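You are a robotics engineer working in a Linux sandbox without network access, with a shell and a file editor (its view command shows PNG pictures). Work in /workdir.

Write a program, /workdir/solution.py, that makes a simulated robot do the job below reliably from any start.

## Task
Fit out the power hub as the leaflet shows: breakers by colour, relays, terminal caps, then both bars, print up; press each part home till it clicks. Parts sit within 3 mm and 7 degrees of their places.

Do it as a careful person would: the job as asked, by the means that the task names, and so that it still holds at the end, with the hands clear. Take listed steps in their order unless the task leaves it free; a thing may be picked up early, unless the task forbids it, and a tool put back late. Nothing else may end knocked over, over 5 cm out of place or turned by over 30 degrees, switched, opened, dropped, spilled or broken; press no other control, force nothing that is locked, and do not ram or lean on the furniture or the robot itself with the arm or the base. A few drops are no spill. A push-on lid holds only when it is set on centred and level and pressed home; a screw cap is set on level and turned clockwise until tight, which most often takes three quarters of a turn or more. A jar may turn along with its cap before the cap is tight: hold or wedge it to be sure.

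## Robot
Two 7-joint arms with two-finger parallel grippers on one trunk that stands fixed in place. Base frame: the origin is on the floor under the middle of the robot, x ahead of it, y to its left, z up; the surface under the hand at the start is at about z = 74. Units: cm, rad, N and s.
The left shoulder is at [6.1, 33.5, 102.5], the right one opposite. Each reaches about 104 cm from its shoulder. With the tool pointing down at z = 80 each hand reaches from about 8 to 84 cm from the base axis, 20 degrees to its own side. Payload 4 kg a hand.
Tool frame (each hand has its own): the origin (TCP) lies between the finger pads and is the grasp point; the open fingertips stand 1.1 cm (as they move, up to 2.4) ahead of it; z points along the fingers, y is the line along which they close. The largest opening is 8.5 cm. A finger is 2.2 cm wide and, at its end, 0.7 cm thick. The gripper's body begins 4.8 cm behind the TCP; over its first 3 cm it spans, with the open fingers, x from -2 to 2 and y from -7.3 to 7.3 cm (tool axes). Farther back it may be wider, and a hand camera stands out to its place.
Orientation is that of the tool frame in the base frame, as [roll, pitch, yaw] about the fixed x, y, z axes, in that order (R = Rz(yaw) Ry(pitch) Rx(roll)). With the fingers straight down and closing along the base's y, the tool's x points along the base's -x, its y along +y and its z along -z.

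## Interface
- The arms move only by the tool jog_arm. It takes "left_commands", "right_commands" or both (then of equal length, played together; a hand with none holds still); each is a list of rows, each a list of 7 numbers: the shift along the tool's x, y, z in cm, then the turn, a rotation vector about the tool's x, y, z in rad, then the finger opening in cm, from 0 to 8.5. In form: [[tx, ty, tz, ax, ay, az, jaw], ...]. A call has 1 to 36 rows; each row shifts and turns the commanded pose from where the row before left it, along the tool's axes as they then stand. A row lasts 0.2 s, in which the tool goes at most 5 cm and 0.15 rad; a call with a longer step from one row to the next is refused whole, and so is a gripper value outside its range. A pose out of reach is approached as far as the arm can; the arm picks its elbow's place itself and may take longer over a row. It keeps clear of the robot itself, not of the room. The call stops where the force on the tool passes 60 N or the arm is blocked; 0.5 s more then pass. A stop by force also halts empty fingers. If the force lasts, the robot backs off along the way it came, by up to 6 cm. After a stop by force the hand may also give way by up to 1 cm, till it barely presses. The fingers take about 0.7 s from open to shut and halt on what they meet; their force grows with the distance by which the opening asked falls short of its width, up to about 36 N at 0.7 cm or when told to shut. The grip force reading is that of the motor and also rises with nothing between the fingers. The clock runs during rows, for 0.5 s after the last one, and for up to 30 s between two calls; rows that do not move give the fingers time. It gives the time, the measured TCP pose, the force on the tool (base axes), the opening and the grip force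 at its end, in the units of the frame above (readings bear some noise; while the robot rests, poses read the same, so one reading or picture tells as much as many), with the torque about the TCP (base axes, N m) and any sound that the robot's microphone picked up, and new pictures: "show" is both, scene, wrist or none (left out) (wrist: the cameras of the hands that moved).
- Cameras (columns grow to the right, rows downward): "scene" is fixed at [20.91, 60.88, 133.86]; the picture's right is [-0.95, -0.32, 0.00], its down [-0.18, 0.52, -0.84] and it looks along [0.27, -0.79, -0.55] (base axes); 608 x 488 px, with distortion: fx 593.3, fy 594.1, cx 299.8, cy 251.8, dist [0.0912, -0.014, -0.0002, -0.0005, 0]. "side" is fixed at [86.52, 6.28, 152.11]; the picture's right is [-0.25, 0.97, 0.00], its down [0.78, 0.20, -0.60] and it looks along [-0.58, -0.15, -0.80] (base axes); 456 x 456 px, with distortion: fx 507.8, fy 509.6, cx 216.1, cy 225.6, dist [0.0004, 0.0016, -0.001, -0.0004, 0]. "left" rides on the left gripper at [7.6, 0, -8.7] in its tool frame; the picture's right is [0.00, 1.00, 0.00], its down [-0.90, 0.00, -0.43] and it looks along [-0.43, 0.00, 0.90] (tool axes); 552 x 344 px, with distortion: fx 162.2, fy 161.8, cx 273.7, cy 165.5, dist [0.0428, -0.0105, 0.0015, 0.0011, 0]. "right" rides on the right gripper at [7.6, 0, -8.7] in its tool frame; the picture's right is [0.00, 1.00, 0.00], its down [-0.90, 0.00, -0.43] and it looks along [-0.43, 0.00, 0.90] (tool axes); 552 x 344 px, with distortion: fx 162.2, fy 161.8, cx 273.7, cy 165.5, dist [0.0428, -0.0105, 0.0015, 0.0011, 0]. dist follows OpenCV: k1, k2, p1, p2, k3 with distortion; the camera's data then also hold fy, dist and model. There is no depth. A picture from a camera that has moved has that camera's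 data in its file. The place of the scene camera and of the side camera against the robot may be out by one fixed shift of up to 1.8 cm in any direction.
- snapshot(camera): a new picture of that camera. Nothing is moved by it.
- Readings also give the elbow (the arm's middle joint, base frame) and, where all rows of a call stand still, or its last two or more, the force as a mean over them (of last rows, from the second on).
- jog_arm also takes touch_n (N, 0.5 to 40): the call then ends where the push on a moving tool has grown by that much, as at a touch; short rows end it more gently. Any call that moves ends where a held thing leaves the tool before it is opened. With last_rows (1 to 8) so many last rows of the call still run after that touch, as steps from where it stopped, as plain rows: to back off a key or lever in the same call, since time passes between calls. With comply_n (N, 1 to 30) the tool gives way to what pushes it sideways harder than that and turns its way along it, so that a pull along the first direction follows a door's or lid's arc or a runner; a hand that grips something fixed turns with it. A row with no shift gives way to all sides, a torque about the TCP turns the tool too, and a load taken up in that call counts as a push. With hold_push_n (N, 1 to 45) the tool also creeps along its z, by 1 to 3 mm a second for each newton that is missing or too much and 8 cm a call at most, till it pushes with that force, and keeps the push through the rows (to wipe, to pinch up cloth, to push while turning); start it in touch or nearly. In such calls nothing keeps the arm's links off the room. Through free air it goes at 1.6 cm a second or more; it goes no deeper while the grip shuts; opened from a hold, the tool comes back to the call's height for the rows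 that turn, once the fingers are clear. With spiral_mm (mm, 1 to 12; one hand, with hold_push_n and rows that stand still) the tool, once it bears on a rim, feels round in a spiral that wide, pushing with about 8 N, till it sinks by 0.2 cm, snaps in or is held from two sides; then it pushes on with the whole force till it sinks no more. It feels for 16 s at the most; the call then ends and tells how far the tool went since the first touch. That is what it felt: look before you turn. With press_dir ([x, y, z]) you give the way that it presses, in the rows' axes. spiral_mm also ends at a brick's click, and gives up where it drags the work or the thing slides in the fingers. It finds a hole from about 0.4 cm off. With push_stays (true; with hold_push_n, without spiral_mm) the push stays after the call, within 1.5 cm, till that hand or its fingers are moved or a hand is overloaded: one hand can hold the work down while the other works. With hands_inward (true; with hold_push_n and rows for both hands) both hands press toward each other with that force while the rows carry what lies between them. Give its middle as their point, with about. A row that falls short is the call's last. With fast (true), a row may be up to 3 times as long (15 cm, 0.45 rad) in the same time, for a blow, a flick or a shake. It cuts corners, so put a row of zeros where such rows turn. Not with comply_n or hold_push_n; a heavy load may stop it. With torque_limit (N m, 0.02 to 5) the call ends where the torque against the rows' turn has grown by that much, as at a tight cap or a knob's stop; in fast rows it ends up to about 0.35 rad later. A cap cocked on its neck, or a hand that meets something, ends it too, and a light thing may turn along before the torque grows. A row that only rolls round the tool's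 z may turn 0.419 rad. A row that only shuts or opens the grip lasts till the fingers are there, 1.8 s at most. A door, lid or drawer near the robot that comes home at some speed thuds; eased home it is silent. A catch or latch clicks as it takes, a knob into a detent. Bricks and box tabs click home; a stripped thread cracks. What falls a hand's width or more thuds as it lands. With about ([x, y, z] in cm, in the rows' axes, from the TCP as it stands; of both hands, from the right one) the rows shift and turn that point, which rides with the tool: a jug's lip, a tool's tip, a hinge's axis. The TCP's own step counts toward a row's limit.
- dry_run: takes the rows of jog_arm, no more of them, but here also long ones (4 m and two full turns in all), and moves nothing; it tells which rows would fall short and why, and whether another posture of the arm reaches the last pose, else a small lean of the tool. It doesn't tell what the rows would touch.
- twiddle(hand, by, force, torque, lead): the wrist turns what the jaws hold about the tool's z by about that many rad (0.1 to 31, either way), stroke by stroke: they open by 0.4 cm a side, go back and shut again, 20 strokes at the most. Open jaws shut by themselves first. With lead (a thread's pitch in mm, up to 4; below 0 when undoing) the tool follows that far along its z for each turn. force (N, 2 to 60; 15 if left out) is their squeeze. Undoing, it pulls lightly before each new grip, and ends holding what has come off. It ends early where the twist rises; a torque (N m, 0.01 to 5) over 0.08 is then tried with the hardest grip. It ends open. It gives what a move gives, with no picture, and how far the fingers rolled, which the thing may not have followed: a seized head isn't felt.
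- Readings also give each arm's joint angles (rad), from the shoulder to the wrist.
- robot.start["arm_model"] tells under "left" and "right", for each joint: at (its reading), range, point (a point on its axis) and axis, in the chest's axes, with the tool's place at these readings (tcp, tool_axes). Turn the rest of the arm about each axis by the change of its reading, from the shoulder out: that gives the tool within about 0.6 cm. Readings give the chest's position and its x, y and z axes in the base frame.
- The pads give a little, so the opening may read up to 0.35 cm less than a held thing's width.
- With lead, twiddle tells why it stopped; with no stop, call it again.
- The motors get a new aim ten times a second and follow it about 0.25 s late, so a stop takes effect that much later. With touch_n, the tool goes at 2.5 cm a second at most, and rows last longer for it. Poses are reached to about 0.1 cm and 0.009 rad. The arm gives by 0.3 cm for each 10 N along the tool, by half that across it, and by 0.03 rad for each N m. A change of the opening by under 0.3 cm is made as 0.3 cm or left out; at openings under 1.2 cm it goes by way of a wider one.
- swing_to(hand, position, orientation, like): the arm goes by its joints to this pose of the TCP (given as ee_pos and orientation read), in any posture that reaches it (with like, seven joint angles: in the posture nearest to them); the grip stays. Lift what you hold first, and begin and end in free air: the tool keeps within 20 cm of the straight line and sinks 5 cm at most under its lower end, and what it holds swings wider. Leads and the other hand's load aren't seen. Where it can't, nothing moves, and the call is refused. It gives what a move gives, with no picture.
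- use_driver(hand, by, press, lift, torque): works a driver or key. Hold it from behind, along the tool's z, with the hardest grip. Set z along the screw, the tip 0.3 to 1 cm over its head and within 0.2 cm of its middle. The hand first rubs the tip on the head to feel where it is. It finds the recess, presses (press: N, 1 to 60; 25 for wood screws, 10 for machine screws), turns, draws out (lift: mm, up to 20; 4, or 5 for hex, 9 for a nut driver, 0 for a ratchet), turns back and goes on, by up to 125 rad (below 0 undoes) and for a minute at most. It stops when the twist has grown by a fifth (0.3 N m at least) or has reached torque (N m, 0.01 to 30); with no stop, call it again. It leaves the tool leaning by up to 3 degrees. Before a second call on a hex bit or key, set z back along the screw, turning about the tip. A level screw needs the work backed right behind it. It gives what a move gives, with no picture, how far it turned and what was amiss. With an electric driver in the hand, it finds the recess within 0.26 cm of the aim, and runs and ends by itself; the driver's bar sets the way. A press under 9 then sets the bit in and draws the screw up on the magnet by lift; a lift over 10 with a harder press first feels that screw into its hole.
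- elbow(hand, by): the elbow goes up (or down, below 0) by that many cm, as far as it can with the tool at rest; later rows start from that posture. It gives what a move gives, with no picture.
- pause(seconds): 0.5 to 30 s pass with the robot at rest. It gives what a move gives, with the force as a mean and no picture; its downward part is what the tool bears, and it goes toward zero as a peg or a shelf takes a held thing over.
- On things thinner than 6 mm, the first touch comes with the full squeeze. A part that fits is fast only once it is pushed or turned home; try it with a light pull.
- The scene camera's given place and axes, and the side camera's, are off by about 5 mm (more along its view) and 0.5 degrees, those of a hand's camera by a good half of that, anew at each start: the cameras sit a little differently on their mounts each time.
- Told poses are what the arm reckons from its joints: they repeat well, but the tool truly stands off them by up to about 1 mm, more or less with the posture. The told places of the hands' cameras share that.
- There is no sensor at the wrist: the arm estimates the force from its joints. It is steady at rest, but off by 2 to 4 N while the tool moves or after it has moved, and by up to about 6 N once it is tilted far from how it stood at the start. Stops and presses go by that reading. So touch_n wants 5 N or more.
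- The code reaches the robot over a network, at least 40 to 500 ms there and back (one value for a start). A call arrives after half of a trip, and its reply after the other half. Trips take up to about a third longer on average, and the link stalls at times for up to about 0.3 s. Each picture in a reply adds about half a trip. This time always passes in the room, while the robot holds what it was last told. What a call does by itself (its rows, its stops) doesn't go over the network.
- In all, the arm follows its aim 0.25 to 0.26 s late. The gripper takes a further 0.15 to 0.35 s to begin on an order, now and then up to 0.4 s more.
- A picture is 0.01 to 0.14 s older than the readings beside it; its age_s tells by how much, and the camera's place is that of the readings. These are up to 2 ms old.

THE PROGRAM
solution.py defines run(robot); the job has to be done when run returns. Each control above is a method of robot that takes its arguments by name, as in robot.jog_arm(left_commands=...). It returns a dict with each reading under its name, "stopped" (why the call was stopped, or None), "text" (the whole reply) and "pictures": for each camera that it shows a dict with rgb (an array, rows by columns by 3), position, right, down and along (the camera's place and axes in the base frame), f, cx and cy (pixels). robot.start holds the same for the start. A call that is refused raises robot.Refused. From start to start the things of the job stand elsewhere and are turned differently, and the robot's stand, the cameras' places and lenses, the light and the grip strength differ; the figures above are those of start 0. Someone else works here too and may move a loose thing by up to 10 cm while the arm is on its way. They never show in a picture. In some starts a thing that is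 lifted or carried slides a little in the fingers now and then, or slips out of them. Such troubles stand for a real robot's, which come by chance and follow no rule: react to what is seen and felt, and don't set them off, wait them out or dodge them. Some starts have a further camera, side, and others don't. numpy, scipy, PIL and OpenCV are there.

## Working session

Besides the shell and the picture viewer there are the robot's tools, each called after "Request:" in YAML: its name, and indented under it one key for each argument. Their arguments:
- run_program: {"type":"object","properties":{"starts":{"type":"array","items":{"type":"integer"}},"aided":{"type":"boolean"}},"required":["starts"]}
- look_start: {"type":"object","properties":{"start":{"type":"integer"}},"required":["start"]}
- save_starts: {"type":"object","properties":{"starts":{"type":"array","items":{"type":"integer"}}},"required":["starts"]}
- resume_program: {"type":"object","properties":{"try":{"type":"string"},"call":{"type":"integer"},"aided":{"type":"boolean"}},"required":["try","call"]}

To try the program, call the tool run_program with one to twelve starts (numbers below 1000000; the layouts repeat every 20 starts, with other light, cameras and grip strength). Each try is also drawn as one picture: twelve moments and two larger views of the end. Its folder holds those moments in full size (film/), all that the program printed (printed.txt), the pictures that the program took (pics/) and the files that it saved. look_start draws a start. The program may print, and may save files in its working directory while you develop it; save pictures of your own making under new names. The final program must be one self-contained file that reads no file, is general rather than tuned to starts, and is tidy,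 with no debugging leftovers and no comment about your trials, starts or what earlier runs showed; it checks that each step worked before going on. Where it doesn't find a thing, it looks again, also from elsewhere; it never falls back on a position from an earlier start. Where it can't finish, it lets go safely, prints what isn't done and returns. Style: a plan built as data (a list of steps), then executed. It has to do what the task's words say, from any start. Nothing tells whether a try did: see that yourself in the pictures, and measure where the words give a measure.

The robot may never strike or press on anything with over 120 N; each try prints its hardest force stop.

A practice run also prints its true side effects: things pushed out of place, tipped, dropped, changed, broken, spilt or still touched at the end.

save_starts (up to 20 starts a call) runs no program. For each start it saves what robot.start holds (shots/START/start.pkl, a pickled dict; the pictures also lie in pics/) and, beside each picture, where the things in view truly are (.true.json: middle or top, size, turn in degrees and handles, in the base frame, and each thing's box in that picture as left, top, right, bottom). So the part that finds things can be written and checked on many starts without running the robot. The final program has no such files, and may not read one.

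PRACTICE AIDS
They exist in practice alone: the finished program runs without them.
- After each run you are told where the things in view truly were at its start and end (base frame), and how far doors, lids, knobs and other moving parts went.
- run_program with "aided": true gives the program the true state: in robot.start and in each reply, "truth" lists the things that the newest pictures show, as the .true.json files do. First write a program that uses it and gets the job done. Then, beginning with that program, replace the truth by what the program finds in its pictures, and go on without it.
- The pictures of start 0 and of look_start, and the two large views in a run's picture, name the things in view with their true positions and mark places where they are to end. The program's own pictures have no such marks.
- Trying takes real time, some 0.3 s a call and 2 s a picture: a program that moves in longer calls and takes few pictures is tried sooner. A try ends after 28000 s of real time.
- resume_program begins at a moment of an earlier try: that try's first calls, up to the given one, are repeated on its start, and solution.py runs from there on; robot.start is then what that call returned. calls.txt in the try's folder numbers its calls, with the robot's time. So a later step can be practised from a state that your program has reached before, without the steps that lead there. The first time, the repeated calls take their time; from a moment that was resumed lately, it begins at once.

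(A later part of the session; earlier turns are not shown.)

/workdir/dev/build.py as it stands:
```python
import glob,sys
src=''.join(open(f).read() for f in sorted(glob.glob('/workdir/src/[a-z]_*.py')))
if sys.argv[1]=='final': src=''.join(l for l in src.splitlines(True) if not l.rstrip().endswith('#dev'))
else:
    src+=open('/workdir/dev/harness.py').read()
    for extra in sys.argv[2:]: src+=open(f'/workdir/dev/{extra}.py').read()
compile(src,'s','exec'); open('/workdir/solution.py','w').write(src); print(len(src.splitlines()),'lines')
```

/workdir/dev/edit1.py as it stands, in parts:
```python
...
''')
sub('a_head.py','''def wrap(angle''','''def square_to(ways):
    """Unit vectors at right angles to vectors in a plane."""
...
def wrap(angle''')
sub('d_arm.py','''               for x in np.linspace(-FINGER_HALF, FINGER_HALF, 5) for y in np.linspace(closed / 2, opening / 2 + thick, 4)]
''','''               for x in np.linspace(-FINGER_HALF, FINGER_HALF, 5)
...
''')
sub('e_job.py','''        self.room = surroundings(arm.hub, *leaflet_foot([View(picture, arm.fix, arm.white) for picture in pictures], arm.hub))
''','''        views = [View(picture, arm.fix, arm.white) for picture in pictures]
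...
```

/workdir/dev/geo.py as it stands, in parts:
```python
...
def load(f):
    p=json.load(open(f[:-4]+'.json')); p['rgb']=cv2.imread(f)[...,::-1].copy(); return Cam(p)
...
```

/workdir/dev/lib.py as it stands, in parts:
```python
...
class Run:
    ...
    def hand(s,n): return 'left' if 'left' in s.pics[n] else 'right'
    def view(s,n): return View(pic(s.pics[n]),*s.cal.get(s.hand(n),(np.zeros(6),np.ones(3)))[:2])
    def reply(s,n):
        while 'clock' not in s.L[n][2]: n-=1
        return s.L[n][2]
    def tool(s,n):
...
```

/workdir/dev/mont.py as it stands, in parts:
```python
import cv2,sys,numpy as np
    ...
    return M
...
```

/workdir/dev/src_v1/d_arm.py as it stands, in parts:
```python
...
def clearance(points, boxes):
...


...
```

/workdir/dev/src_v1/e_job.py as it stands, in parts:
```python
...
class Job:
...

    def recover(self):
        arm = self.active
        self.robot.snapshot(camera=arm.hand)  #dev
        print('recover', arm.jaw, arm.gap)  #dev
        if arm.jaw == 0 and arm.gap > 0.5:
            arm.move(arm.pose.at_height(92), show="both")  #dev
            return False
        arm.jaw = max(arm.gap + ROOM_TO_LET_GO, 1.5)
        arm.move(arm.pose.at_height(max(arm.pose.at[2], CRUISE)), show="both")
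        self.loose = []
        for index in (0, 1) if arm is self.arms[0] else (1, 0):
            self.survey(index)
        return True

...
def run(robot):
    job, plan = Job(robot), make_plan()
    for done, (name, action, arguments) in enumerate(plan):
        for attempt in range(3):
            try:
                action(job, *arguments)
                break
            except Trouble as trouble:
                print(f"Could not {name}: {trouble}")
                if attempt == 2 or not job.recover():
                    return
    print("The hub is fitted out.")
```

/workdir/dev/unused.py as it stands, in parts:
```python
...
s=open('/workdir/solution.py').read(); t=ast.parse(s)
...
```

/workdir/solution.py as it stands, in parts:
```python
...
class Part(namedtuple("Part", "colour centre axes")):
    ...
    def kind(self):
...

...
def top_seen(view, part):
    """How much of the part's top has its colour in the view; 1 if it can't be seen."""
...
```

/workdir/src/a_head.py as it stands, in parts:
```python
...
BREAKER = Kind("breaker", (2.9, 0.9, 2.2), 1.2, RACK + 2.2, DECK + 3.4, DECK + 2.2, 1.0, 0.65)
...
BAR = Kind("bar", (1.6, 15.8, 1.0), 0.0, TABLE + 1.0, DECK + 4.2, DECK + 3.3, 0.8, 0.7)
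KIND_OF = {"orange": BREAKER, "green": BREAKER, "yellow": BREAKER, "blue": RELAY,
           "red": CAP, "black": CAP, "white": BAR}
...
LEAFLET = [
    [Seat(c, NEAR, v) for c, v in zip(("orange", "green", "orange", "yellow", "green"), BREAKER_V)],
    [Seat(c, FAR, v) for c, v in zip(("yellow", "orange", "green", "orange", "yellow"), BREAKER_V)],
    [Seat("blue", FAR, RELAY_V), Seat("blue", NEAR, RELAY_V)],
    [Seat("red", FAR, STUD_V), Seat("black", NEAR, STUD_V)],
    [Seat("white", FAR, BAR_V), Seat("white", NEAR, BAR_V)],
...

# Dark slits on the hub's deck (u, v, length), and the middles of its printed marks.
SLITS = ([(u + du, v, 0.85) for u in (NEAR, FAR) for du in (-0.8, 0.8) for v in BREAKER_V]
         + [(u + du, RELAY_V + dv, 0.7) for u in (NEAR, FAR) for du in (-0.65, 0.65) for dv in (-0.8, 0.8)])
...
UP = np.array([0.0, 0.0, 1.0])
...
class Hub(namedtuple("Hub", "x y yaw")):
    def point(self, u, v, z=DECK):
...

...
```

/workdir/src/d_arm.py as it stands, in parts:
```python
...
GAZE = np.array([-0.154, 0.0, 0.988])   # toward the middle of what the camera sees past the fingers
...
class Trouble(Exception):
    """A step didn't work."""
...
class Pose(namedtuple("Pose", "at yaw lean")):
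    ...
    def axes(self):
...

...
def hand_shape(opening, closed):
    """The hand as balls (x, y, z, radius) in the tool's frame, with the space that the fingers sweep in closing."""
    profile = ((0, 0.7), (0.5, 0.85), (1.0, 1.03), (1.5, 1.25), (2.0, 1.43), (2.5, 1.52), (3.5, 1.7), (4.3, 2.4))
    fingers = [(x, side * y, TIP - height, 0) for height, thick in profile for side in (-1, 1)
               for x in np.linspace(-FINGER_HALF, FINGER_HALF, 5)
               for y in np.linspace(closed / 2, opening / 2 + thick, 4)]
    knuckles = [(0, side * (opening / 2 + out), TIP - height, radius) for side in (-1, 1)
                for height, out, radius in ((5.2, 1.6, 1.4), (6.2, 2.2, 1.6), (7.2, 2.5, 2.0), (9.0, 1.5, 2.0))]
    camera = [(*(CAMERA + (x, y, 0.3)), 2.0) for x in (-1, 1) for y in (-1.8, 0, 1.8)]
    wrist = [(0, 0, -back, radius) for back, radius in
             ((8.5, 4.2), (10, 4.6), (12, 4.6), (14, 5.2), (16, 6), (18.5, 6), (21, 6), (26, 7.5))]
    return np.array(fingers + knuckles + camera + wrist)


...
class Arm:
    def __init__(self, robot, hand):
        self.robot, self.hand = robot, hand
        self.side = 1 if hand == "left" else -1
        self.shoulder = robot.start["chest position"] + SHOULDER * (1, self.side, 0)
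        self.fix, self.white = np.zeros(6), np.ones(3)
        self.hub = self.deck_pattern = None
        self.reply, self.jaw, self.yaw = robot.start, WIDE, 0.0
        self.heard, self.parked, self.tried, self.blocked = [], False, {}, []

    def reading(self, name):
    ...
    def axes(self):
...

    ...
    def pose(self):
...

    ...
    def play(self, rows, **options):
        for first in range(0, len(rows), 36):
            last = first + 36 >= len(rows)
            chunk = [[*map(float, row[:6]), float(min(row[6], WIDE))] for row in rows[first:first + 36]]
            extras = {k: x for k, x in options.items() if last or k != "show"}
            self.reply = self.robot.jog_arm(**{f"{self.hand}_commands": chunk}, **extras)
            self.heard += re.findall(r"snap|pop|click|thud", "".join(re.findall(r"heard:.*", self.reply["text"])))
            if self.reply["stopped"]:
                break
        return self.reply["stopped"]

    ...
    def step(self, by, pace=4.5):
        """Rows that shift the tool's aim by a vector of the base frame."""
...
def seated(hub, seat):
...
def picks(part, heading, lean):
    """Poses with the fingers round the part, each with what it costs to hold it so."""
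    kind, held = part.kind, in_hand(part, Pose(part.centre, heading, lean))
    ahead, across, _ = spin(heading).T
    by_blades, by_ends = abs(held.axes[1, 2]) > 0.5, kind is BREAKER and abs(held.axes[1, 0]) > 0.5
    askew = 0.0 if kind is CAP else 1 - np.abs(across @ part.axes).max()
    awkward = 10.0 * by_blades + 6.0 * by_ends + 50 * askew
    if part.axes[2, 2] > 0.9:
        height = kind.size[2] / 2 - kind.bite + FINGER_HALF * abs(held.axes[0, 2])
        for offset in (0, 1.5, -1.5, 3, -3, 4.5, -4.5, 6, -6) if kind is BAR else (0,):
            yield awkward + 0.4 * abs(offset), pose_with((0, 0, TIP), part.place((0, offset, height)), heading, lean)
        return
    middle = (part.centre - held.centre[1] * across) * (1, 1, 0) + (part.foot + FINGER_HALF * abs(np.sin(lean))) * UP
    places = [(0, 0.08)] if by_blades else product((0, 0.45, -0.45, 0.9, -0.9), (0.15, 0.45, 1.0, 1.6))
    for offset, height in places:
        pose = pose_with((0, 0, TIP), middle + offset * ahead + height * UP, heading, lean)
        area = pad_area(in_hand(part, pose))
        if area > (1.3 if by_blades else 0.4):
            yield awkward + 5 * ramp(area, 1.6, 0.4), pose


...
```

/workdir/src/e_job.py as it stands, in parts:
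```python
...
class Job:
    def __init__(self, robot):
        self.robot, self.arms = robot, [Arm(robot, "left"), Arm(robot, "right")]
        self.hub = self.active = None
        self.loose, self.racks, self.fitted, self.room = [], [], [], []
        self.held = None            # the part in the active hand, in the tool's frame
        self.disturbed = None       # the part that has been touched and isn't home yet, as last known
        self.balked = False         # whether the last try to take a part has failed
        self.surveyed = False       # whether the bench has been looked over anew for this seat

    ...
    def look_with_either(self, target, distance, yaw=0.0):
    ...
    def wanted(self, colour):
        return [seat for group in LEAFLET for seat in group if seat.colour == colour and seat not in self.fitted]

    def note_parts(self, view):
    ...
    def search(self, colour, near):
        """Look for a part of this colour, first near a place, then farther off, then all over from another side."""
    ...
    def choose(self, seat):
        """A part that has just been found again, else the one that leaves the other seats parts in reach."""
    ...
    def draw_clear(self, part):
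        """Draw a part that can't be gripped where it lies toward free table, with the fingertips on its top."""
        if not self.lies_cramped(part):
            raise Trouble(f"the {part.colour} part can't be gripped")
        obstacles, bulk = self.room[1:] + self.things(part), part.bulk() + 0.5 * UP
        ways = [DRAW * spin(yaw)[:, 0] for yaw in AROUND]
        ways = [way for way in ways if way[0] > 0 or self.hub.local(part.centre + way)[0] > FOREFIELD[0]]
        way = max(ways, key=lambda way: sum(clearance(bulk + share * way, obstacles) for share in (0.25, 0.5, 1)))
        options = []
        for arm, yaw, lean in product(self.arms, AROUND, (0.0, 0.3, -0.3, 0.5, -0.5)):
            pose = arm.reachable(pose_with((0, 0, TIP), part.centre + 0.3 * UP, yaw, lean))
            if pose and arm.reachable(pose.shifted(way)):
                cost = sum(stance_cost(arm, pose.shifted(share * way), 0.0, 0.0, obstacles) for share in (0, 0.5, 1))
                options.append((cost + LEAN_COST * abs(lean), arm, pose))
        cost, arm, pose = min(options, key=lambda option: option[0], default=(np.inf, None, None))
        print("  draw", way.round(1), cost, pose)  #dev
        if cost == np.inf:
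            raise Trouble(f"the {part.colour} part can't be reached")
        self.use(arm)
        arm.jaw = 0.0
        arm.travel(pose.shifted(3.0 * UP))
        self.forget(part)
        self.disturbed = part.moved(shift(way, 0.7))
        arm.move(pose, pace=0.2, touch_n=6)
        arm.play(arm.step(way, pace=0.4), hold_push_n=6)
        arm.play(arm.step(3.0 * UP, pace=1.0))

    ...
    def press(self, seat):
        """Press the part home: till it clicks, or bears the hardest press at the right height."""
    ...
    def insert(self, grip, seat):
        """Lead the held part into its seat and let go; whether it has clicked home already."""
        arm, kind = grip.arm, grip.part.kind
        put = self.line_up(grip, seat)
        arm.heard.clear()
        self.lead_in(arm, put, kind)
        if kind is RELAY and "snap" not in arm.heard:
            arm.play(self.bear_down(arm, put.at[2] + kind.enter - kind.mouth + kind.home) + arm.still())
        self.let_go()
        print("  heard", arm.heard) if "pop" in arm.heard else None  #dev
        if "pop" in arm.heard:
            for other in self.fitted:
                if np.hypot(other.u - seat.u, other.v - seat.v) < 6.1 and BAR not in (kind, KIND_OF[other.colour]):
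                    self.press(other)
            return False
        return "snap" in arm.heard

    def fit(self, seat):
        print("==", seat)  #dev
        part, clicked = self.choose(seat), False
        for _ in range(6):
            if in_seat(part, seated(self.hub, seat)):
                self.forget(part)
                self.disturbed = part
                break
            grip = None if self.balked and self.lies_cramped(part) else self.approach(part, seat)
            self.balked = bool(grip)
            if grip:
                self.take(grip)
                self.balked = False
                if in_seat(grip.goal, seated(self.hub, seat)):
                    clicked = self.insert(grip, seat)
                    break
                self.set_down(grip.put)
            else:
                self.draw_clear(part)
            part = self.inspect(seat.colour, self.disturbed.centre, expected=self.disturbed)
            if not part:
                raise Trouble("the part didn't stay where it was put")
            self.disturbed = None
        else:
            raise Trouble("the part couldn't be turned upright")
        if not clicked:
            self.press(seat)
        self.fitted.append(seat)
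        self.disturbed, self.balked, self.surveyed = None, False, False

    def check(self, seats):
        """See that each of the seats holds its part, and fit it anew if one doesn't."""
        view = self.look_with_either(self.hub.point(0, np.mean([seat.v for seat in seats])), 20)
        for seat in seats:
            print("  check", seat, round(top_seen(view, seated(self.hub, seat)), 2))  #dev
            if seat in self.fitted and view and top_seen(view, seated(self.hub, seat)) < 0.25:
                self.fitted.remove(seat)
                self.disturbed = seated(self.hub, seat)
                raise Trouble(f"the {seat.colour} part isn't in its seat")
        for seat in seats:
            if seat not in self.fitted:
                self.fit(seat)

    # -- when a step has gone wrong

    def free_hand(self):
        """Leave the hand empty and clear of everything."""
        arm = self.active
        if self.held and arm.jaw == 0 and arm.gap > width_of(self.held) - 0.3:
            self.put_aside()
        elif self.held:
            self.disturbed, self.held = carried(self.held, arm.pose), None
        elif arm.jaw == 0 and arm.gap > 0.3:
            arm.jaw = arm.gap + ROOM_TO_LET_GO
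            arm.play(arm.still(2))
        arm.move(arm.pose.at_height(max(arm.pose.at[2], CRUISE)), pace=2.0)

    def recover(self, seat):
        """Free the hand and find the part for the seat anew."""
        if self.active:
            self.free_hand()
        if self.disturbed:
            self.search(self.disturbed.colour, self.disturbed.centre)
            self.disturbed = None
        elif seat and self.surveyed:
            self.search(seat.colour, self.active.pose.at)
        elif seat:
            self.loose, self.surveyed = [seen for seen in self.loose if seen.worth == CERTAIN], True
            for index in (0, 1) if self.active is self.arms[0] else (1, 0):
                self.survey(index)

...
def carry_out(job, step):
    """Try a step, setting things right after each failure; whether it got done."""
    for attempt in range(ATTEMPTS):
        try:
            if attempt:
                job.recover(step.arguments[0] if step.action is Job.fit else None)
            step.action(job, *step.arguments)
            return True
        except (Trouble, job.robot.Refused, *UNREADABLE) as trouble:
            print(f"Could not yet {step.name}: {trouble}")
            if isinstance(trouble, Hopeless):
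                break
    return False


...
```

```bash
cd /workdir/dev; cat t23.py t24.py t25.py lib.py | head -90; sed -n 1,12p reg.py
```

```text
from lib import *
R=Run(sys.argv[1]); 
for n in sorted(R.pics):
    if int(sys.argv[2])<=n<=int(sys.argv[3]): print(n,R.hand(n),R.tool(n)[0],os.path.basename(R.pics[n]) if (os:=__import__('os')) else '')
from lib import *
R=Run(sys.argv[1]); at=np.array(eval(sys.argv[2]),float); r=int(sys.argv[3]); T=[]
for n in map(int,sys.argv[4:]):
    v=R.view(n); c=v.project(at).round().astype(int); z=330/(2*r)
    M=np.array([[z,0,-(c[0]-r)*z],[0,z,-(c[1]-r)*z]],float)
    T.append(cv2.warpAffine(np.ascontiguousarray(v.picture['rgb'][...,::-1]),M,(330,330),flags=cv2.INTER_CUBIC))
cv2.imwrite('../v/a.png',np.hstack(T))
from lib import *
R=Run(sys.argv[1])
for n in map(int,sys.argv[2:]):
    name,k,r=R.L[n]; h='left' if 'left_commands' in k else 'right'
    rows=np.array(k[h+'_commands']); print(n,h,len(rows),'sum',rows[:,:3].sum(0),'jaw',rows[-1,6],'->',r[h+'_ee_pos'],r[h+'_orientation'],'F',r[h+'_contact_force'],'T',r[h+'_ft_torque'],r['stopped'] and r['stopped'][:30], 'elbow',r[h+'_elbow'])
import glob,json,pickle,cv2,numpy as np,time,sys
src=''.join(open(f).read() for f in sorted(glob.glob('/workdir/src/[a-z]_*.py')))
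exec(compile(src,'sol','exec'))
from mont import mont
np.set_printoptions(precision=3,suppress=True,linewidth=160)
def pic(f):
    p=json.load(open(f[:-4]+'.json')); p['rgb']=cv2.imread(f)[...,::-1].copy(); return p
HT=pickle.load(open('/workdir/dev/hubs_true.pkl','rb'))
def draw(v,parts,zoom=5,r=45,cols=((0,255,0),(255,0,255),(255,255,0)),tint=None):
    c=v.project(parts[0].centre).round().astype(int)
    im=v.picture['rgb'][...,::-1] if tint is None else np.dstack([(tint*255).astype(np.uint8)]*3)
    M=np.array([[zoom,0,-(c[0]-r)*zoom+(zoom-1)/2],[0,zoom,-(c[1]-r)*zoom+(zoom-1)/2]],float)
    o=cv2.warpAffine(np.ascontiguousarray(im),M,(2*r*zoom,)*2,flags=cv2.INTER_CUBIC)
    for p,k in zip(parts,cols):
        for q in outline(v,p,.1)[1]: cv2.circle(o,tuple(int(round(x)) for x in M@np.r_[q,1]),1,k,-1)
    return o
COL={'relay':'blue','retaining bar':'white'}
col=lambda t:COL.get(t['name'],t['name'].split()[0])
class Run:
    def __init__(s,d):
        import re,os
        s.d=d; s.L={n:(name,k,r) for n,name,k,r in pickle.load(open(d+'/log.pkl','rb'))}
        s.start=int(re.search(r'start(\d+)',d).group(1)); s.hub0=Hub(*HT[s.start%20],0); s.cal={}
        s.pics={int(os.path.basename(f).split('_')[0]):f for f in sorted(glob.glob(d+'/pics/*.png')) if 'left' in f or 'right' in f}; s.pics.pop(0,None)
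        s.pics=dict(zip([n for n,(name,k,r) in s.L.items() if k.get('show','none')!='none' or name=='snapshot'],[s.pics[n] for n in sorted(s.pics)]))
        txt=open(d+('/log.txt' if os.path.exists(d+'/log.txt') else '/printed.txt')).read()
        for h in('left','right'):
            m=re.search(r'cal %s \[(.*?)\] \[(.*?)\] \[(.*?)\]'%h,txt,re.S)
            if m: f,hb,w=[np.array(g.split(),float) for g in m.groups()]; s.cal[h]=(f,w,Hub(*hb))
    def hand(s,n): return 'left' if 'left' in s.pics[n] else 'right'
    def view(s,n): return View(pic(s.pics[n]),*s.cal.get(s.hand(n),(np.zeros(6),np.ones(3)))[:2])
    def reply(s,n):
        while 'clock' not in s.L[n][2]: n-=1
        return s.L[n][2]
    def tool(s,n):
        r=s.reply(n);h=s.hand(n); return np.array(r[h+'_ee_pos']),Rotation.from_euler('xyz',r[h+'_orientation']).as_matrix()
    def holding(s,n): return s.reply(n)[s.hand(n)+'_gripper_force']>15 and s.reply(n)[s.hand(n)+'_finger_gap']>.5
    def near(s,n,drop=3):
        p=s.tool(n)[0]-[0,0,drop]; t=min(s.L[n][2]['truth'],key=lambda t:np.linalg.norm(np.array(t['centre'])-p)); return t,np.linalg.norm(np.array(t['centre'])-p)
    def part(s,n,t):
        c=col(t); off=np.r_[np.array(s.cal[s.hand(n)][2][:2])-s.hub0[:2],0]
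        return Part(c,np.array(t['centre'])+off+[0,0,KIND_OF[c].blades/2],spin(np.radians(t['yaw'])+np.pi/2))
from lib import *
from multiprocessing import Pool
cv2.setNumThreads(1)
C=pickle.load(open('reg.pkl','rb')); runs={}
def one(c):
    R=runs.setdefault(c['d'],None) or Run(c['d']); runs[c['d']]=R
    rng=np.random.default_rng(int(sys.argv[1])+len(c['id'])+c['calls'][0]); views=[R.view(n) for n in c['calls']]; hub=Hub(*c['hub']); known=[Part(*p) for p in c['known']]
    for v in views:
        for p in known:
            if p.colour==c['colour']: v.cover(p.place(p.corners()))
    boxes=hub_boxes(hub)+[box_of(p) for p in known]+[Box(*b) for b in c['racks']]
    t0=time.time(); sc,p=locate(views,c['colour'],c['tc']+np.r_[rng.uniform(-1.5,1.5,2),0],boxes)
```

```bash
cd /workdir; grep -n "" runs/019_start170/log.txt | awk -F: '$1>=10' | awk '/DROPPED at/&&!q{q=1} q{print; n++} n>14{exit}' | cut -c1-170; echo ...; grep -n "didn't find its seat" -B32 -A8 runs/019_start170/log.txt | cut -c1-150 | grep -v "rack (\|lead (" | head -40; grep -n "isn't in its seat" -B8 -A14 runs/019_start170/log.txt | cut -c1-150; echo; grep -n "DROPPED at" -A8 runs/019_start176/log.txt | tail -10| cut -c1-190
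```

```text
30:  DROPPED at [50.1 13.6 87. ]
31:Could not yet fit the orange breaker at -3.8 cm in the near row: DROPPED
32:  spots [50. 14. 76.] [(3.6, array([51.1, 16.8]))]
33:  inspect left 4 at [51.1 16.8 76.3] score 0.90 [51.4  16.25 74.45] tilt 90 foot 74.00 []
34:== Seat(colour='orange', u=-3.0, v=-3.8)
35:  grip gap 2.89 off [ 0.06  0.03 -0.  ] F [-1.5   0.07  0.35] lean 0.55>-1.02 yaw 4.53>1.57 cost 31.2
36:  gripped 0.64 [0.03 0.07 0.  ] turn [ 0.001 -0.012  0.001]
37:  held 0.84 shift [-0.09 -0.09  0.08] turn [ 0.001  0.001 -0.   ] marks 6/6 [-0.02  0.03] 0.001
38:  lead (0, 0) aim 0.65 depth -0.35 off [-0.03 -0.14] F [-5.09 -0.66 25.63]
39:  lead (0, 0.14) aim 0.65 depth -0.31 off [-0.03 -0.34] F [-4.71 -1.49 25.9 ]
40:  lead (0, -0.14) aim 0.65 depth -0.30 off [-0.02 -0.07] F [-4.34 -1.96 25.74]
41:  lead (0.22, 0) aim 0.65 depth -0.29 off [-0.25 -0.22] F [-5.71 -2.19 26.21]
42:  lead (-0.22, 0) aim 0.65 depth -0.28 off [ 0.19 -0.23] F [-6.12 -1.98 27.85]
43:  lead (0.2, 0.15) aim 0.65 depth -0.28 off [-0.23 -0.39] F [-6.02 -2.14 27.87]
44:  lead (-0.2, -0.15) aim 0.65 depth 0.07 off [ 0.21 -0.01] F [-4.01 -3.58 19.24]
...
22-  held 0.60 shift [-0.01  0.02 -0.09] turn [ 0.    -0.002 -0.003] marks 5/5 [ 0.03 -0.01] 0.001
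24-  press 0.03/7 -0.06/14 ['snap']  lean 0.01
25-== Seat(colour='orange', u=-3.0, v=-3.8)
26-  look left 0.86 moved [-0.03  0.09  0.  ] 0.7 at [50.46 22.82 77.  ] yaw 110.4 rack -1.5
27-  grip gap 0.9 off [ 0.05  0.03 -0.  ] F [-0.45  0.41  0.81] lean 0.00>0.00 yaw 1.90>-0.00 cost 2.7
28-  gripped 0.80 [ 0.02 -0.02  0.  ] turn [-0.    -0.002 -0.002]
30-  DROPPED at [50.1 13.6 87. ]
31-Could not yet fit the orange breaker at -3.8 cm in the near row: DROPPED
32-  spots [50. 14. 76.] [(3.6, array([51.1, 16.8]))]
33-  inspect left 4 at [51.1 16.8 76.3] score 0.90 [51.4  16.25 74.45] tilt 90 foot 74.00 []
34-== Seat(colour='orange', u=-3.0, v=-3.8)
35-  grip gap 2.89 off [ 0.06  0.03 -0.  ] F [-1.5   0.07  0.35] lean 0.55>-1.02 yaw 4.53>1.57 cost 31.2
36-  gripped 0.64 [0.03 0.07 0.  ] turn [ 0.001 -0.012  0.001]
37-  held 0.84 shift [-0.09 -0.09  0.08] turn [ 0.001  0.001 -0.   ] marks 6/6 [-0.02  0.03] 0.001
54:Could not yet fit the orange breaker at -3.8 cm in the near row: the part didn't find its seat
55-    ! 107 None ['heard: pop']
56-    ! 108 stopped in row 6 (left hand): the force on the tool changed by as much as was asked; the commanded pose now lies on the row's line, as fa
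57-  spots [ 35. -10.  76.] [(3.6, array([ 34., -14.]))]
58-  inspect right 4 at [ 34.  -14.   76.3] score 0.86 [ 34.05 -13.61  74.45] tilt 90 foot 74.00 []
59-== Seat(colour='orange', u=-3.0, v=-3.8)
60-  grip gap 2.92 off [-0.01 -0.05  0.03] F [0.67 1.47 0.74] lean 0.60>-0.97 yaw -4.59>-1.57 cost 26.6
61-  gripped 0.37 [-0.02  0.04 -0.  ] turn [-0.     0.015 -0.   ]
62-  held 0.60 shift [-0.2  -0.06  0.16] turn [-0.002 -0.005  0.002] marks 13/14 [-0.07  0.07] 0.001
82-== Seat(colour='green', u=-3.0, v=-8.6)
83-  grip gap 2.89 off [-0.04  0.06  0.03] F [ 0.58 -0.2   2.09] lean 0.50>-1.07 yaw -1.70>-1.57 cost 28.9
84-  gripped 0.29 [ 0.   -0.02 -0.  ] turn [0.    0.028 0.   ]
85-  held 0.82 shift [-0.02 -0.07  0.02] turn [-0.     0.027  0.   ] marks 23/23 [-0.05  0.08] 0.001
86-  lead (0, 0) aim 0.65 depth 0.67 off [ 0.07 -0.01] F [-0.55  3.53 -0.39]
87-  press -0.02/7 ['snap']  lean -0.00
88-  check Seat(colour='orange', u=-3.0, v=1.0) 1.0
89-  check Seat(colour='green', u=-3.0, v=-1.4) 0.0
90:Could not yet check the breakers: the green part isn't in its seat
91-  spots [49. -2. 76.] [(0.7, array([36.2, -8.2]))]
92-  inspect right 4 at [36.2 -8.2 76.3] score 0.88 [34.41 -8.09 74.45] tilt 90 foot 74.00 []
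93-  check Seat(colour='orange', u=-3.0, v=1.0) 1.0
94-  check Seat(colour='green', u=-3.0, v=-1.4) 0.0
95-  check Seat(colour='orange', u=-3.0, v=-3.8) 1.0
96-  check Seat(colour='yellow', u=-3.0, v=-6.2) 1.0
97-  check Seat(colour='green', u=-3.0, v=-8.6) 1.0
98-== Seat(colour='green', u=-3.0, v=-1.4)
99-    ! 201 stopped in row 5 (right hand): the force on the tool changed by as much as was asked; the commanded pose now lies on the row's line, as f
100-Could not yet check the breakers: the hand met something on the way down
101-  spots [34. -9. 76.] [(3.9, array([34.2, -8.6]))]
102-  inspect right 4 at [34.2 -8.6 76.3] score 0.83 [34.43 -8.09 74.45] tilt 90 foot 74.00 []
103-  check Seat(colour='orange', u=-3.0, v=1.0) 1.0
104-  check Seat(colour='green', u=-3.0, v=-1.4) 0.0

62:  DROPPED at [74.7 -4.9 86.9]
63-Could not yet fit the yellow breaker at 1.0 cm in the far row: DROPPED
64-  spots [76. -5. 76.] [(2.7, array([71.1, -4. ]))]
65-  inspect right 4 at [71.1 -4.  76.3] score 0.72 [70.57 -4.05 78.65] tilt 90 foot 77.20 []
66-== Seat(colour='yellow', u=3.0, v=1.0)
67-  draw [-2.2  3.9  0. ] inf Pose(at=array([69.25832924, -4.06722782, 81.24281294]), yaw=np.float64(0.0), lean=0.3)
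68-Could not yet fit the yellow breaker at 1.0 cm in the far row: the yellow part can't be reached
69-loose bla:0.82:48.4,-9.4,9 blu:0.75:71.1,-25.5,78 blu:0.39:79.7,20.5,38 gre:0.89:50.0,-20.7,78 ora:0.61:57.9,16.8,97 ora:0.53:73.8,19.0,95 red:0.59:52.0,6.6,8 whi:0.85:53.5,-6.6,172 whi:0
70-racks [(array([65.9, 17.9, 75. ]), np.float64(-82.5), np.float64(11.3)), (array([ 60.6, -23.1,  75. ]), np.float64(77.2), np.float64(14.1)), (array([ 60.6, -23.1,  75. ]), np.float64(-102
```

```bash
cd /workdir/dev; cat > t30.py <<'E'
from lib import *
import re
# pictures taken for the checks: from 20 cm over the hub with empty hand
def check_views(R):
    out=[]
    for n in sorted(R.pics):
        if R.hand(n) not in R.cal: continue
        v=R.view(n); hub=R.cal['right'][2]
        g=v.origin+20*(R.tool(n)[1]@GAZE)
        for gi,seats in enumerate(LEAFLET):
            if n>30 and np.linalg.norm(g-hub.point(0,np.mean([s.v for s in seats])))<0.7: out.append((n,gi)); break
    return out
if __name__=='__main__':
    for d in sys.argv[1:]:
        R=Run(d); print(d,check_views(R))
E
python3 t30.py ../runs/019_start179 ../runs/019_start170; python3 t23.py ../runs/019_start176 95 162 | head -12
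```

```text
../runs/019_start179 [(187, 0), (268, 0), (726, 2), (769, 3), (813, 0)]
../runs/019_start170 [(185, 0), (192, 0), (208, 0), (345, 0), (421, 2), (514, 0)]
98 right [74.74 -9.78 89.09] 128_right.png
100 left [62.16 16.7  84.26] 130_left.png
106 left [62.06 16.55 79.73] 137_left.png
107 left [62.06 16.47 81.76] 138_left.png
112 right [73.56 -5.1  94.14] 144_right.png
113 right [71.25 -4.04 84.72] 145_right.png
114 right [ 75.83 -16.82  85.27] 146_right.png
115 right [77.57 -4.   88.21] 147_right.png
116 right [73.    8.73 86.11] 148_right.png
119 right [ 56.84 -20.01  93.74] 152_right.png
120 right [ 68.34 -25.15  94.23] 153_right.png
122 left [57.01  8.   93.86] 156_left.png
```

```bash
cd /workdir; grep -c "pop" runs/014_*/log.txt runs/017_*/log.txt | tr '\n' ' '; python3 - <<'E'
import pickle,glob,re,collections
for d in sorted(glob.glob('/workdir/runs/01[479]_*')):
    L=pickle.load(open(d+'/log.pkl','rb'))
    c=collections.Counter(x for n,name,k,r in L for h in re.findall(r'heard:.*',r['text']) for x in [h])
    print(d[-12:],dict(c))
E
cat > dev/edit2.py <<'E'
def sub(f,a,b):
    p='/workdir/src/'+f; s=open(p).read(); assert s.count(a)==1,(f,a,s.count(a)); open(p,'w').write(s.replace(a,b))
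sub('d_arm.py','''    """The hand as balls (x, y, z, radius) in the tool's frame, with the space that the fingers sweep in closing."""
''','''    """The hand as balls (x, y, z, radius) in the tool's frame; nothing else may stand between the fingers."""
''')
sub('d_arm.py','np.linspace(closed / 2, opening / 2 + thick, 4)]','np.linspace(max(closed / 2 - 0.3, 0), opening / 2 + thick, 4)]')
sub('d_arm.py','(0.15, 0.45, 1.0, 1.6))','(0.15, 0.45, 1.0, 1.6, 2.3))')
sub('d_arm.py','''        self.heard, self.parked, self.tried, self.blocked = [], False, {}, []
''','''        self.heard, self.popped, self.parked = [], False, False
        self.tried, self.blocked = {}, []
''')
sub('d_arm.py','''            self.heard += re.findall(r"snap|pop|click|thud", "".join(re.findall(r"heard:.*", self.reply["text"])))
''','''            sounds = re.findall(r"snap|pop", "".join(re.findall(r"heard:.*", self.reply["text"])))
            self.heard += sounds
            self.popped |= "pop" in sounds
''')
sub('a_head.py','''
# Dark slits''','''SEATS = [seat for group in LEAFLET for seat in group]

# Dark slits''')
sub('e_job.py','''        return [seat for group in LEAFLET for seat in group if seat.colour == colour and seat not in self.fitted]
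''','''        return [seat for seat in SEATS if seat.colour == colour and seat not in self.fitted]
''')
sub('e_job.py','''        self.held = None            # the part''','''        self.seat = None            # the seat that is being filled
        self.doubtful = []          # filled seats whose parts may have been pulled out again
        self.held = None            # the part''')
sub('e_job.py','''        print("  heard", arm.heard) if "pop" in arm.heard else None  #dev
        if "pop" in arm.heard:
            for other in self.fitted:
                if np.hypot(other.u - seat.u, other.v - seat.v) < 6.1 and BAR not in (kind, KIND_OF[other.colour]):
                    self.press(other)
            return False
        return "snap" in arm.heard

    def fit(self, seat):
        print("==", seat)  #dev
        part, clicked = self.choose(seat), False
''','''        print("  heard", arm.heard) if "pop" in arm.heard else None  #dev
        return "snap" in arm.heard and "pop" not in arm.heard

    def fill(self, seat):
        print("==", seat)  #dev
        self.seat = seat
        part, clicked = self.choose(seat), False
''')
sub('e_job.py','''        self.fitted.append(seat)
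        self.disturbed, self.balked, self.surveyed = None, False, False

    def check(self, seats):
        """See that each of the seats holds its part, and fit it anew if one doesn't."""
        view = self.look_with_either(self.hub.point(0, np.mean([seat.v for seat in seats])), 20)
        for seat in seats:
            print("  check", seat, round(top_seen(view, seated(self.hub, seat)), 2))  #dev
            if seat in self.fitted and view and top_seen(view, seated(self.hub, seat)) < 0.25:
                self.fitted.remove(seat)
                self.disturbed = seated(self.hub, seat)
                raise Trouble(f"the {seat.colour} part isn't in its seat")
        for seat in seats:
            if seat not in self.fitted:
                self.fit(seat)
''','''        self.fitted.append(seat)
        self.seat, self.disturbed, self.balked, self.surveyed = None, None, False, False

    def strike_off(self, seat):
        self.fitted.remove(seat)
        self.disturbed = seated(self.hub, seat)

    def press_again(self):
        """Once something has been heard to pop out, press each fitted part that no bar covers."""
        if any(arm.popped for arm in self.arms):
            barred = [seat.u for seat in self.fitted if KIND_OF[seat.colour] is BAR]
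            self.doubtful = [seat for seat in self.fitted if KIND_OF[seat.colour] is not BREAKER or seat.u not in barred]
            for arm in self.arms:
                arm.popped = False
        while self.doubtful:
            seat = self.doubtful.pop()
            self.strike_off(seat)
            self.press(seat)
            self.fitted.append(seat)
            self.disturbed = None

    def fit(self, seat):
        """Fill the seat, and anew each earlier one that has lost its part."""
        while True:
            self.press_again()
            empty = [due for due in SEATS[:SEATS.index(seat) + 1] if due not in self.fitted]
            if not empty:
                return
            self.fill(self.seat or empty[0])

    def check(self, seats):
        """See that each of the seats holds its part."""
        self.fit(seats[-1])
        view = self.look_with_either(self.hub.point(0, np.mean([seat.v for seat in seats])), 20)
        for seat in seats:
            print("  check", seat, round(top_seen(view, seated(self.hub, seat)), 2))  #dev
            if view and top_seen(view, seated(self.hub, seat)) < 0.25:
                self.strike_off(seat)
                raise Trouble(f"the {seat.colour} part isn't in its seat")
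''')
sub('e_job.py','''    def recover(self, seat):
''','''    def recover(self):
''')
sub('e_job.py','''        elif seat and self.surveyed:
            self.search(seat.colour, self.active.pose.at)
        elif seat:
''','''        elif self.seat and self.surveyed:
            self.search(self.seat.colour, self.active.pose.at)
        elif self.seat:
''')
sub('e_job.py','''job.recover(step.arguments[0] if step.action is Job.fit else None)''','''job.recover()''')
sub('e_job.py','''        way = max(ways, key=lambda way: sum(clearance(bulk + share * way, obstacles) for share in (0.25, 0.5, 1)))
        options = []
''','''        rooms = np.array([[clearance(bulk + share * way, obstacles) for share in (0.2, 0.4, 0.7, 1)] for way in ways])
        way = ways[(rooms.sum(1) + 10 * np.minimum(rooms, 0).sum(1)).argmax()]
        rise = (np.array(part.kind.size) / 2 / (np.abs(part.axes[2]) + 1e-6)).min() - 0.15
        options = []
''')
sub('e_job.py','part.centre + 0.3 * UP, yaw, lean))','part.centre + rise * UP, yaw, lean))')
E
python3 dev/edit2.py; python3 dev/build.py final; python3 dev/unused.py; awk 'length>120' solution.py; cat dev/t16.py
```

```text
runs/014_start10/log.txt:0 runs/014_start12/log.txt:0 runs/014_start15/log.txt:0 runs/014_start16/log.txt:0 runs/014_start19/log.txt:0 runs/014_start4/log.txt:0 runs/017_start140/log.txt:0 runs/017_start141/log.txt:0 runs/017_start145/log.txt:0 runs/017_start149/log.txt:0 runs/017_start157/log.txt:0 /014_start10 {'heard: snap': 16}
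/014_start12 {'heard: snap': 16}
/014_start15 {'heard: snap': 16}
/014_start16 {'heard: snap': 16}
/014_start19 {'heard: snap': 16}
s/014_start4 {'heard: snap': 16}
017_start140 {'heard: snap': 6}
017_start141 {'heard: snap': 6}
017_start145 {'heard: snap': 6, 'heard: thud': 1}
017_start149 {'heard: snap': 6}
017_start157 {'heard: snap': 6}
019_start170 {'heard: snap': 17, 'heard: pop': 1, 'heard: thud': 2}
019_start172 {'heard: snap': 16, 'heard: thud': 1}
019_start174 {'heard: snap': 16, 'heard: thud': 1}
019_start176 {'heard: snap': 5}
019_start177 {'heard: snap': 16}
019_start179 {'heard: snap': 16, 'heard: pop': 1, 'heard: thud': 1}
1859 lines
unused top ['__init__', 'run']
attrs never read []
            self.doubtful = [seat for seat in self.fitted if KIND_OF[seat.colour] is not BREAKER or seat.u not in barred]
# offline planner test from the true layouts
from t15 import *
import io,contextlib
import os
FOOT=pickle.load(open("foot.pkl","rb")) if os.path.exists("foot.pkl") else {}
class Fake:
    Refused=KeyError
    def __init__(s,n): s.start=pickle.load(open(f'/workdir/shots/{n}/start.pkl','rb')); s.dry=0
    def dry_run(s,**k):
        s.dry+=1; rows=list(k.values())[0]; assert len(rows)<=36,len(rows); return {'text':'ok'}
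def setup(n):
    job=Job(Fake(n)); job.hub=Hub(*HT[n],0.); job.withdraw=lambda:None; job.room=surroundings(job.hub,*FOOT.get(n,(10,0)))
    for a in job.arms:
        a.hub=job.hub; a.parked=True; a.yaw=a.side*.5
        p=Pose(PARKED*(1,a.side,1),a.yaw,0.); a.reply={a.hand+'_ee_pos':p.at,a.hand+'_orientation':Rotation.from_matrix(p.axes).as_euler('xyz')}
    seen=[]
    for t in truth(n):
        c=col(t); p=upright(c,t['centre'],KIND_OF[c].rest,np.radians(t['yaw'])+np.pi/2)
        job.loose.append(Sighting(1,p))
    for side in (1,-1): job.racks.append(rack_of([x.part for x in job.loose if x.part.kind.blades and side*job.hub.local(x.part.centre)[1]>0]))
    return job
if __name__=='__main__':
  for n in map(int,sys.argv[1:]):
    job=setup(n); out=[]; t0=time.time()
    for seat in (s for g in LEAFLET for s in g):
        part=job.choose(seat); g=job.grip_for_seat(part,seat)
        if g is None: out.append('NONE')
        else:
            out.append(f"{g.arm.hand[0]}{g.cost:.0f}"+(f"/{g.pick.lean:.2f}" if g.pick.lean else '')+('E' if part.kind is BREAKER and g.opening>3 else ''))
            for a in job.arms: a.parked=a is not g.arm
            g.arm.yaw=g.put.yaw; job.active=g.arm
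        try: job.pressing_pose(seat)
        except Trouble: out.append('NOPRESS')
        job.forget(part); job.fitted.append(seat)
    print(n,' '.join(out),f'{time.time()-t0:.0f}s',flush=True)
```

```bash
cd /workdir; python3 - <<'E'
p='/workdir/src/e_job.py'; s=open(p).read()
a='''            barred = [seat.u for seat in self.fitted if KIND_OF[seat.colour] is BAR]
            self.doubtful = [seat for seat in self.fitted if KIND_OF[seat.colour] is not BREAKER or seat.u not in barred]
'''
b='''            barred = [seat.u for seat in self.fitted if KIND_OF[seat.colour] is BAR]
            self.doubtful = [seat for seat in self.fitted
                             if KIND_OF[seat.colour] is not BREAKER or seat.u not in barred]
'''
assert a in s; open(p,'w').write(s.replace(a,b))
E
cd dev; (python3 t16.py 0 1 2 3 4 5 6 7 8 9 > /tmp/a.txt & python3 t16.py 10 11 12 13 14 15 16 17 18 19 > /tmp/b.txt; wait); cat /tmp/a.txt /tmp/b.txt | grep -c "NONE\|NOPRESS"; cat /tmp/a.txt /tmp/b.txt | wc -l; tail -4 /tmp/b.txt; cd ..; python3 dev/build.py dev drops
```

```text
0
20
16 l8/0.20 l6/0.25 r4 r3 r6 l10/0.35 l9/-0.40 r6/0.15 r7/-0.15 r6/0.10 r8/0.25 l5/-0.20 l5/0.20 l4/0.05 r10/-0.40 r6 16s
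17 l7/0.05 l5/0.10 l6/0.15 r4 r5 l8/0.20 r6 r3 r3 r5 r4/-0.20 l2 l4/0.05 r5 r6 r6 16s
18 l7 l3 l4 r4 r5 l7/0.05 l5/0.10 r4 r3 r5 r2/-0.05 l2 l3 r5 r6 r6 17s
19 l6 l3 l3 r4 r5 l6 l3 r4 r3 r5 l2 r3 l4 l3 l6 l6 17s
1948 lines
```

Request:
run_program:
  starts: [170,176,179]

```text
start 170: the program ran to its end; ended at 777 s after 378 calls; force stops 0; side effects: none; picture: runs/020_start170/film.png
truly, at the start (base frame, cm): relay middle [59.5, 25.9, 76.5], turned 19.0 degrees; relay middle [57.1, -19.9, 76.5], turned 5.0 degrees; orange breaker middle [50.4, 22.8, 76.4], turned 19.0 degrees; green breaker middle [39.6, -21.6, 76.4], turned 5.0 degrees; orange breaker middle [39.1, 18.9, 76.4], turned 19.0 degrees; yellow breaker middle [47.5, -20.8, 76.4], turned 5.0 degrees; green breaker middle [35.6, -22.0, 76.4], turned 5.0 degrees; yellow breaker middle [42.9, 20.2, 76.4], turned 19.0 degrees; orange breaker middle [51.5, -20.4, 76.4], turned 5.0 degrees; green breaker middle [46.6, 21.5, 76.4], turned 19.0 degrees; orange breaker middle [54.2, 24.1, 76.4], turned 19.0 degrees; yellow breaker middle [43.5, -21.2, 76.4], turned 5.0 degrees; black terminal cap middle [29.6, -16.0, 75.0], turned 9.0 degrees; retaining bar middle [31.3, 2.0, 74.5], turned -98.0 degrees; red terminal cap middle [29.9, 17.4, 75.0], turned -76.0 degrees; retaining bar middle [39.7, -7.8, 74.5], turned -81.0 degrees
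truly, at the end (base frame, cm): relay middle [49.5, 5.2, 77.9], turned 90.0 degrees; relay middle [55.5, 5.2, 77.9], turned -90.0 degrees; orange breaker middle [55.5, -2.4, 77.7], turned -89.0 degrees; green breaker middle [49.5, -9.6, 77.7], turned -91.0 degrees; orange breaker middle [49.5, 0.0, 77.7], turned -90.0 degrees; yellow breaker middle [55.5, -9.6, 77.7], turned 90.0 degrees; green breaker middle [55.5, -4.8, 77.7], turned 90.0 degrees; yellow breaker middle [55.5, 0.0, 77.7], turned -90.0 degrees; orange breaker middle [55.5, -7.2, 77.7], turned 90.0 degrees; green breaker middle [49.5, -2.4, 77.7], turned -89.0 degrees; orange breaker middle [49.5, -4.8, 77.7], turned 90.0 degrees; yellow breaker middle [49.5, -7.2, 77.7], turned 90.0 degrees; black terminal cap middle [49.5, 9.3, 78.2], turned 35.0 degrees; retaining bar middle [55.5, -4.8, 80.0], turned -90.0 degrees; red terminal cap middle [55.5, 9.3, 78.2], turned -71.0 degrees; retaining bar middle [49.5, -4.8, 80.0], turned -90.0 degrees
The hub is fitted out.
 calls 378 clock 777.0

start 176: the program ran to its end; ended at 1019 s after 420 calls; force stops 1, the hardest at 63 N; side effects: hub relay left is still touched; picture: runs/020_start176/film.png
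truly, at the start (base frame, cm): relay middle [79.4, 19.7, 76.5], turned 8.0 degrees; relay middle [71.1, -25.5, 76.5], turned -13.0 degrees; orange breaker middle [69.9, 18.4, 76.4], turned 8.0 degrees; green breaker middle [53.9, -21.6, 76.4], turned -13.0 degrees; orange breaker middle [58.0, 16.8, 76.4], turned 8.0 degrees; yellow breaker middle [61.7, -23.3, 76.4], turned -13.0 degrees; green breaker middle [50.0, -20.7, 76.4], turned -13.0 degrees; yellow breaker middle [62.0, 17.3, 76.4], turned 8.0 degrees; orange breaker middle [65.6, -24.2, 76.4], turned -13.0 degrees; green breaker middle [65.9, 17.9, 76.4], turned 8.0 degrees; orange breaker middle [73.8, 18.9, 76.4], turned 8.0 degrees; yellow breaker middle [57.8, -22.5, 76.4], turned -13.0 degrees; black terminal cap middle [48.4, -9.3, 75.0], turned 109.0 degrees; retaining bar middle [53.5, -6.6, 74.5], turned -98.0 degrees; red terminal cap middle [52.1, 6.7, 75.0], turned -17.0 degrees; retaining bar middle [61.1, -0.1, 74.5], turned -83.0 degrees
truly, at the end (base frame, cm): relay middle [69.3, 0.1, 78.4], turned -90.0 degrees; relay middle [75.5, 0.2, 77.9], turned 90.0 degrees; orange breaker middle [69.5, -5.0, 77.7], turned -90.0 degrees; green breaker middle [75.5, -9.8, 77.7], turned -91.0 degrees; orange breaker middle [75.5, -12.2, 77.7], turned -90.0 degrees; yellow breaker middle [69.5, -12.2, 77.7], turned 90.0 degrees; green breaker middle [69.5, -14.6, 77.7], turned 90.0 degrees; yellow breaker middle [75.5, -5.0, 77.7], turned -90.0 degrees; orange breaker middle [69.5, -9.8, 77.7], turned 90.0 degrees; green breaker middle [69.5, -7.4, 77.7], turned -90.0 degrees; orange breaker middle [75.5, -7.4, 77.7], turned 90.0 degrees; yellow breaker middle [75.5, -14.6, 77.7], turned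 90.0 degrees; black terminal cap middle [48.4, -9.3, 75.0], turned 109.0 degrees; retaining bar middle [53.5, -6.6, 74.5], turned -98.0 degrees; red terminal cap middle [52.1, 6.7, 75.0], turned -17.0 degrees; retaining bar middle [61.1, -0.1, 74.5], turned -83.0 degrees
e near row: the left arm was stopped: stopped in row 8 (left hand): the force on the tool passed its limit at 63 N (the re
 blue relay at 6.2 cm in the near row: row 1 steps farther than a row can; nothing moved
 blue relay at 6.2 cm in the near row: row 1 steps farther than a row can; nothing moved
While clearing the hands: row 1 steps farther than a row can; nothing moved
While clearing the hands: row 1 steps farther than a row can; nothing moved
While clearing the hands: row 1 steps farther than a row can; nothing moved
Not done: fit the blue relay at 6.2 cm in the near row; check the relays; fit the red cap at 10.3 cm in the far row; fit the black cap at 10.3 cm in the near row; check t
 calls 415 clock 1015.0

start 179: the program ran to its end; ended at 1061 s after 697 calls; force stops 0; side effects: none; picture: runs/020_start179/film.png
truly, at the start (base frame, cm): relay middle [65.4, 22.9, 76.5], turned -25.0 degrees; relay middle [64.0, -15.7, 76.5], turned 4.0 degrees; orange breaker middle [56.7, 26.9, 76.4], turned -25.0 degrees; green breaker middle [46.4, -16.9, 76.4], turned 4.0 degrees; orange breaker middle [45.8, 31.9, 76.4], turned -25.0 degrees; yellow breaker middle [54.4, -16.4, 76.4], turned 4.0 degrees; green breaker middle [42.4, -17.2, 76.4], turned 4.0 degrees; yellow breaker middle [49.4, 30.3, 76.4], turned -25.0 degrees; orange breaker middle [58.4, -16.1, 76.4], turned 4.0 degrees; green breaker middle [53.1, 28.6, 76.4], turned -25.0 degrees; orange breaker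 middle [60.3, 25.3, 76.4], turned -25.0 degrees; yellow breaker middle [50.4, -16.6, 76.4], turned 4.0 degrees; black terminal cap middle [40.4, 1.5, 75.0], turned 96.0 degrees; retaining bar middle [44.1, 6.8, 74.5], turned -89.0 degrees; red terminal cap middle [39.5, 24.8, 75.0], turned -109.0 degrees; retaining bar middle [49.3, -0.3, 74.5], turned -97.0 degrees
truly, at the end (base frame, cm): relay middle [65.5, 10.2, 77.9], turned -90.0 degrees; relay middle [59.5, 10.2, 77.9], turned 90.0 degrees; orange breaker middle [65.5, 2.6, 77.7], turned -90.0 degrees; green breaker middle [65.5, 0.2, 77.7], turned 90.0 degrees; orange breaker middle [59.5, 0.2, 77.7], turned -90.0 degrees; yellow breaker middle [65.5, -4.6, 77.7], turned 90.0 degrees; green breaker middle [59.5, -4.6, 77.7], turned 90.0 degrees; yellow breaker middle [65.5, 5.0, 77.7], turned -90.0 degrees; orange breaker middle [65.5, -2.2, 77.7], turned 89.0 degrees; green breaker middle [59.5, 2.6, 77.7], turned -90.0 degrees; orange breaker middle [59.5, 5.0, 77.7], turned -90.0 degrees; yellow breaker middle [59.5, -2.2, 77.7], turned 90.0 degrees; black terminal cap middle [59.5, 14.3, 78.2], turned 92.0 degrees; retaining bar middle [45.1, 6.6, 74.8], turned -100.0 degrees; red terminal cap middle [65.5, 14.3, 78.2], turned -177.0 degrees; retaining bar middle [65.5, 0.2, 80.0], turned -90.0 degrees
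 blue relay at 6.2 cm in the near row: the fingers closed to 2.92 cm instead of 2.6
 blue relay at 6.2 cm in the near row: the fingers closed to 2.95 cm instead of 2.6
 white bar at -3.8 cm in the near row: the white part can't be gripped
 white bar at -3.8 cm in the near row: the white part can't be gripped
 white bar at -3.8 cm in the near row: the white part can't be gripped
 white bar at -3.8 cm in the near row: the white part can't be gripped
 white bar at -3.8 cm in the near row: the white part can't be gripped
 white bar at -3.8 cm in the near row: the white part can't be gripped
Not done: fit the white bar at -3.8 cm in the near row; check the bars; take the hands away
 calls 697 clock 1061.0
```

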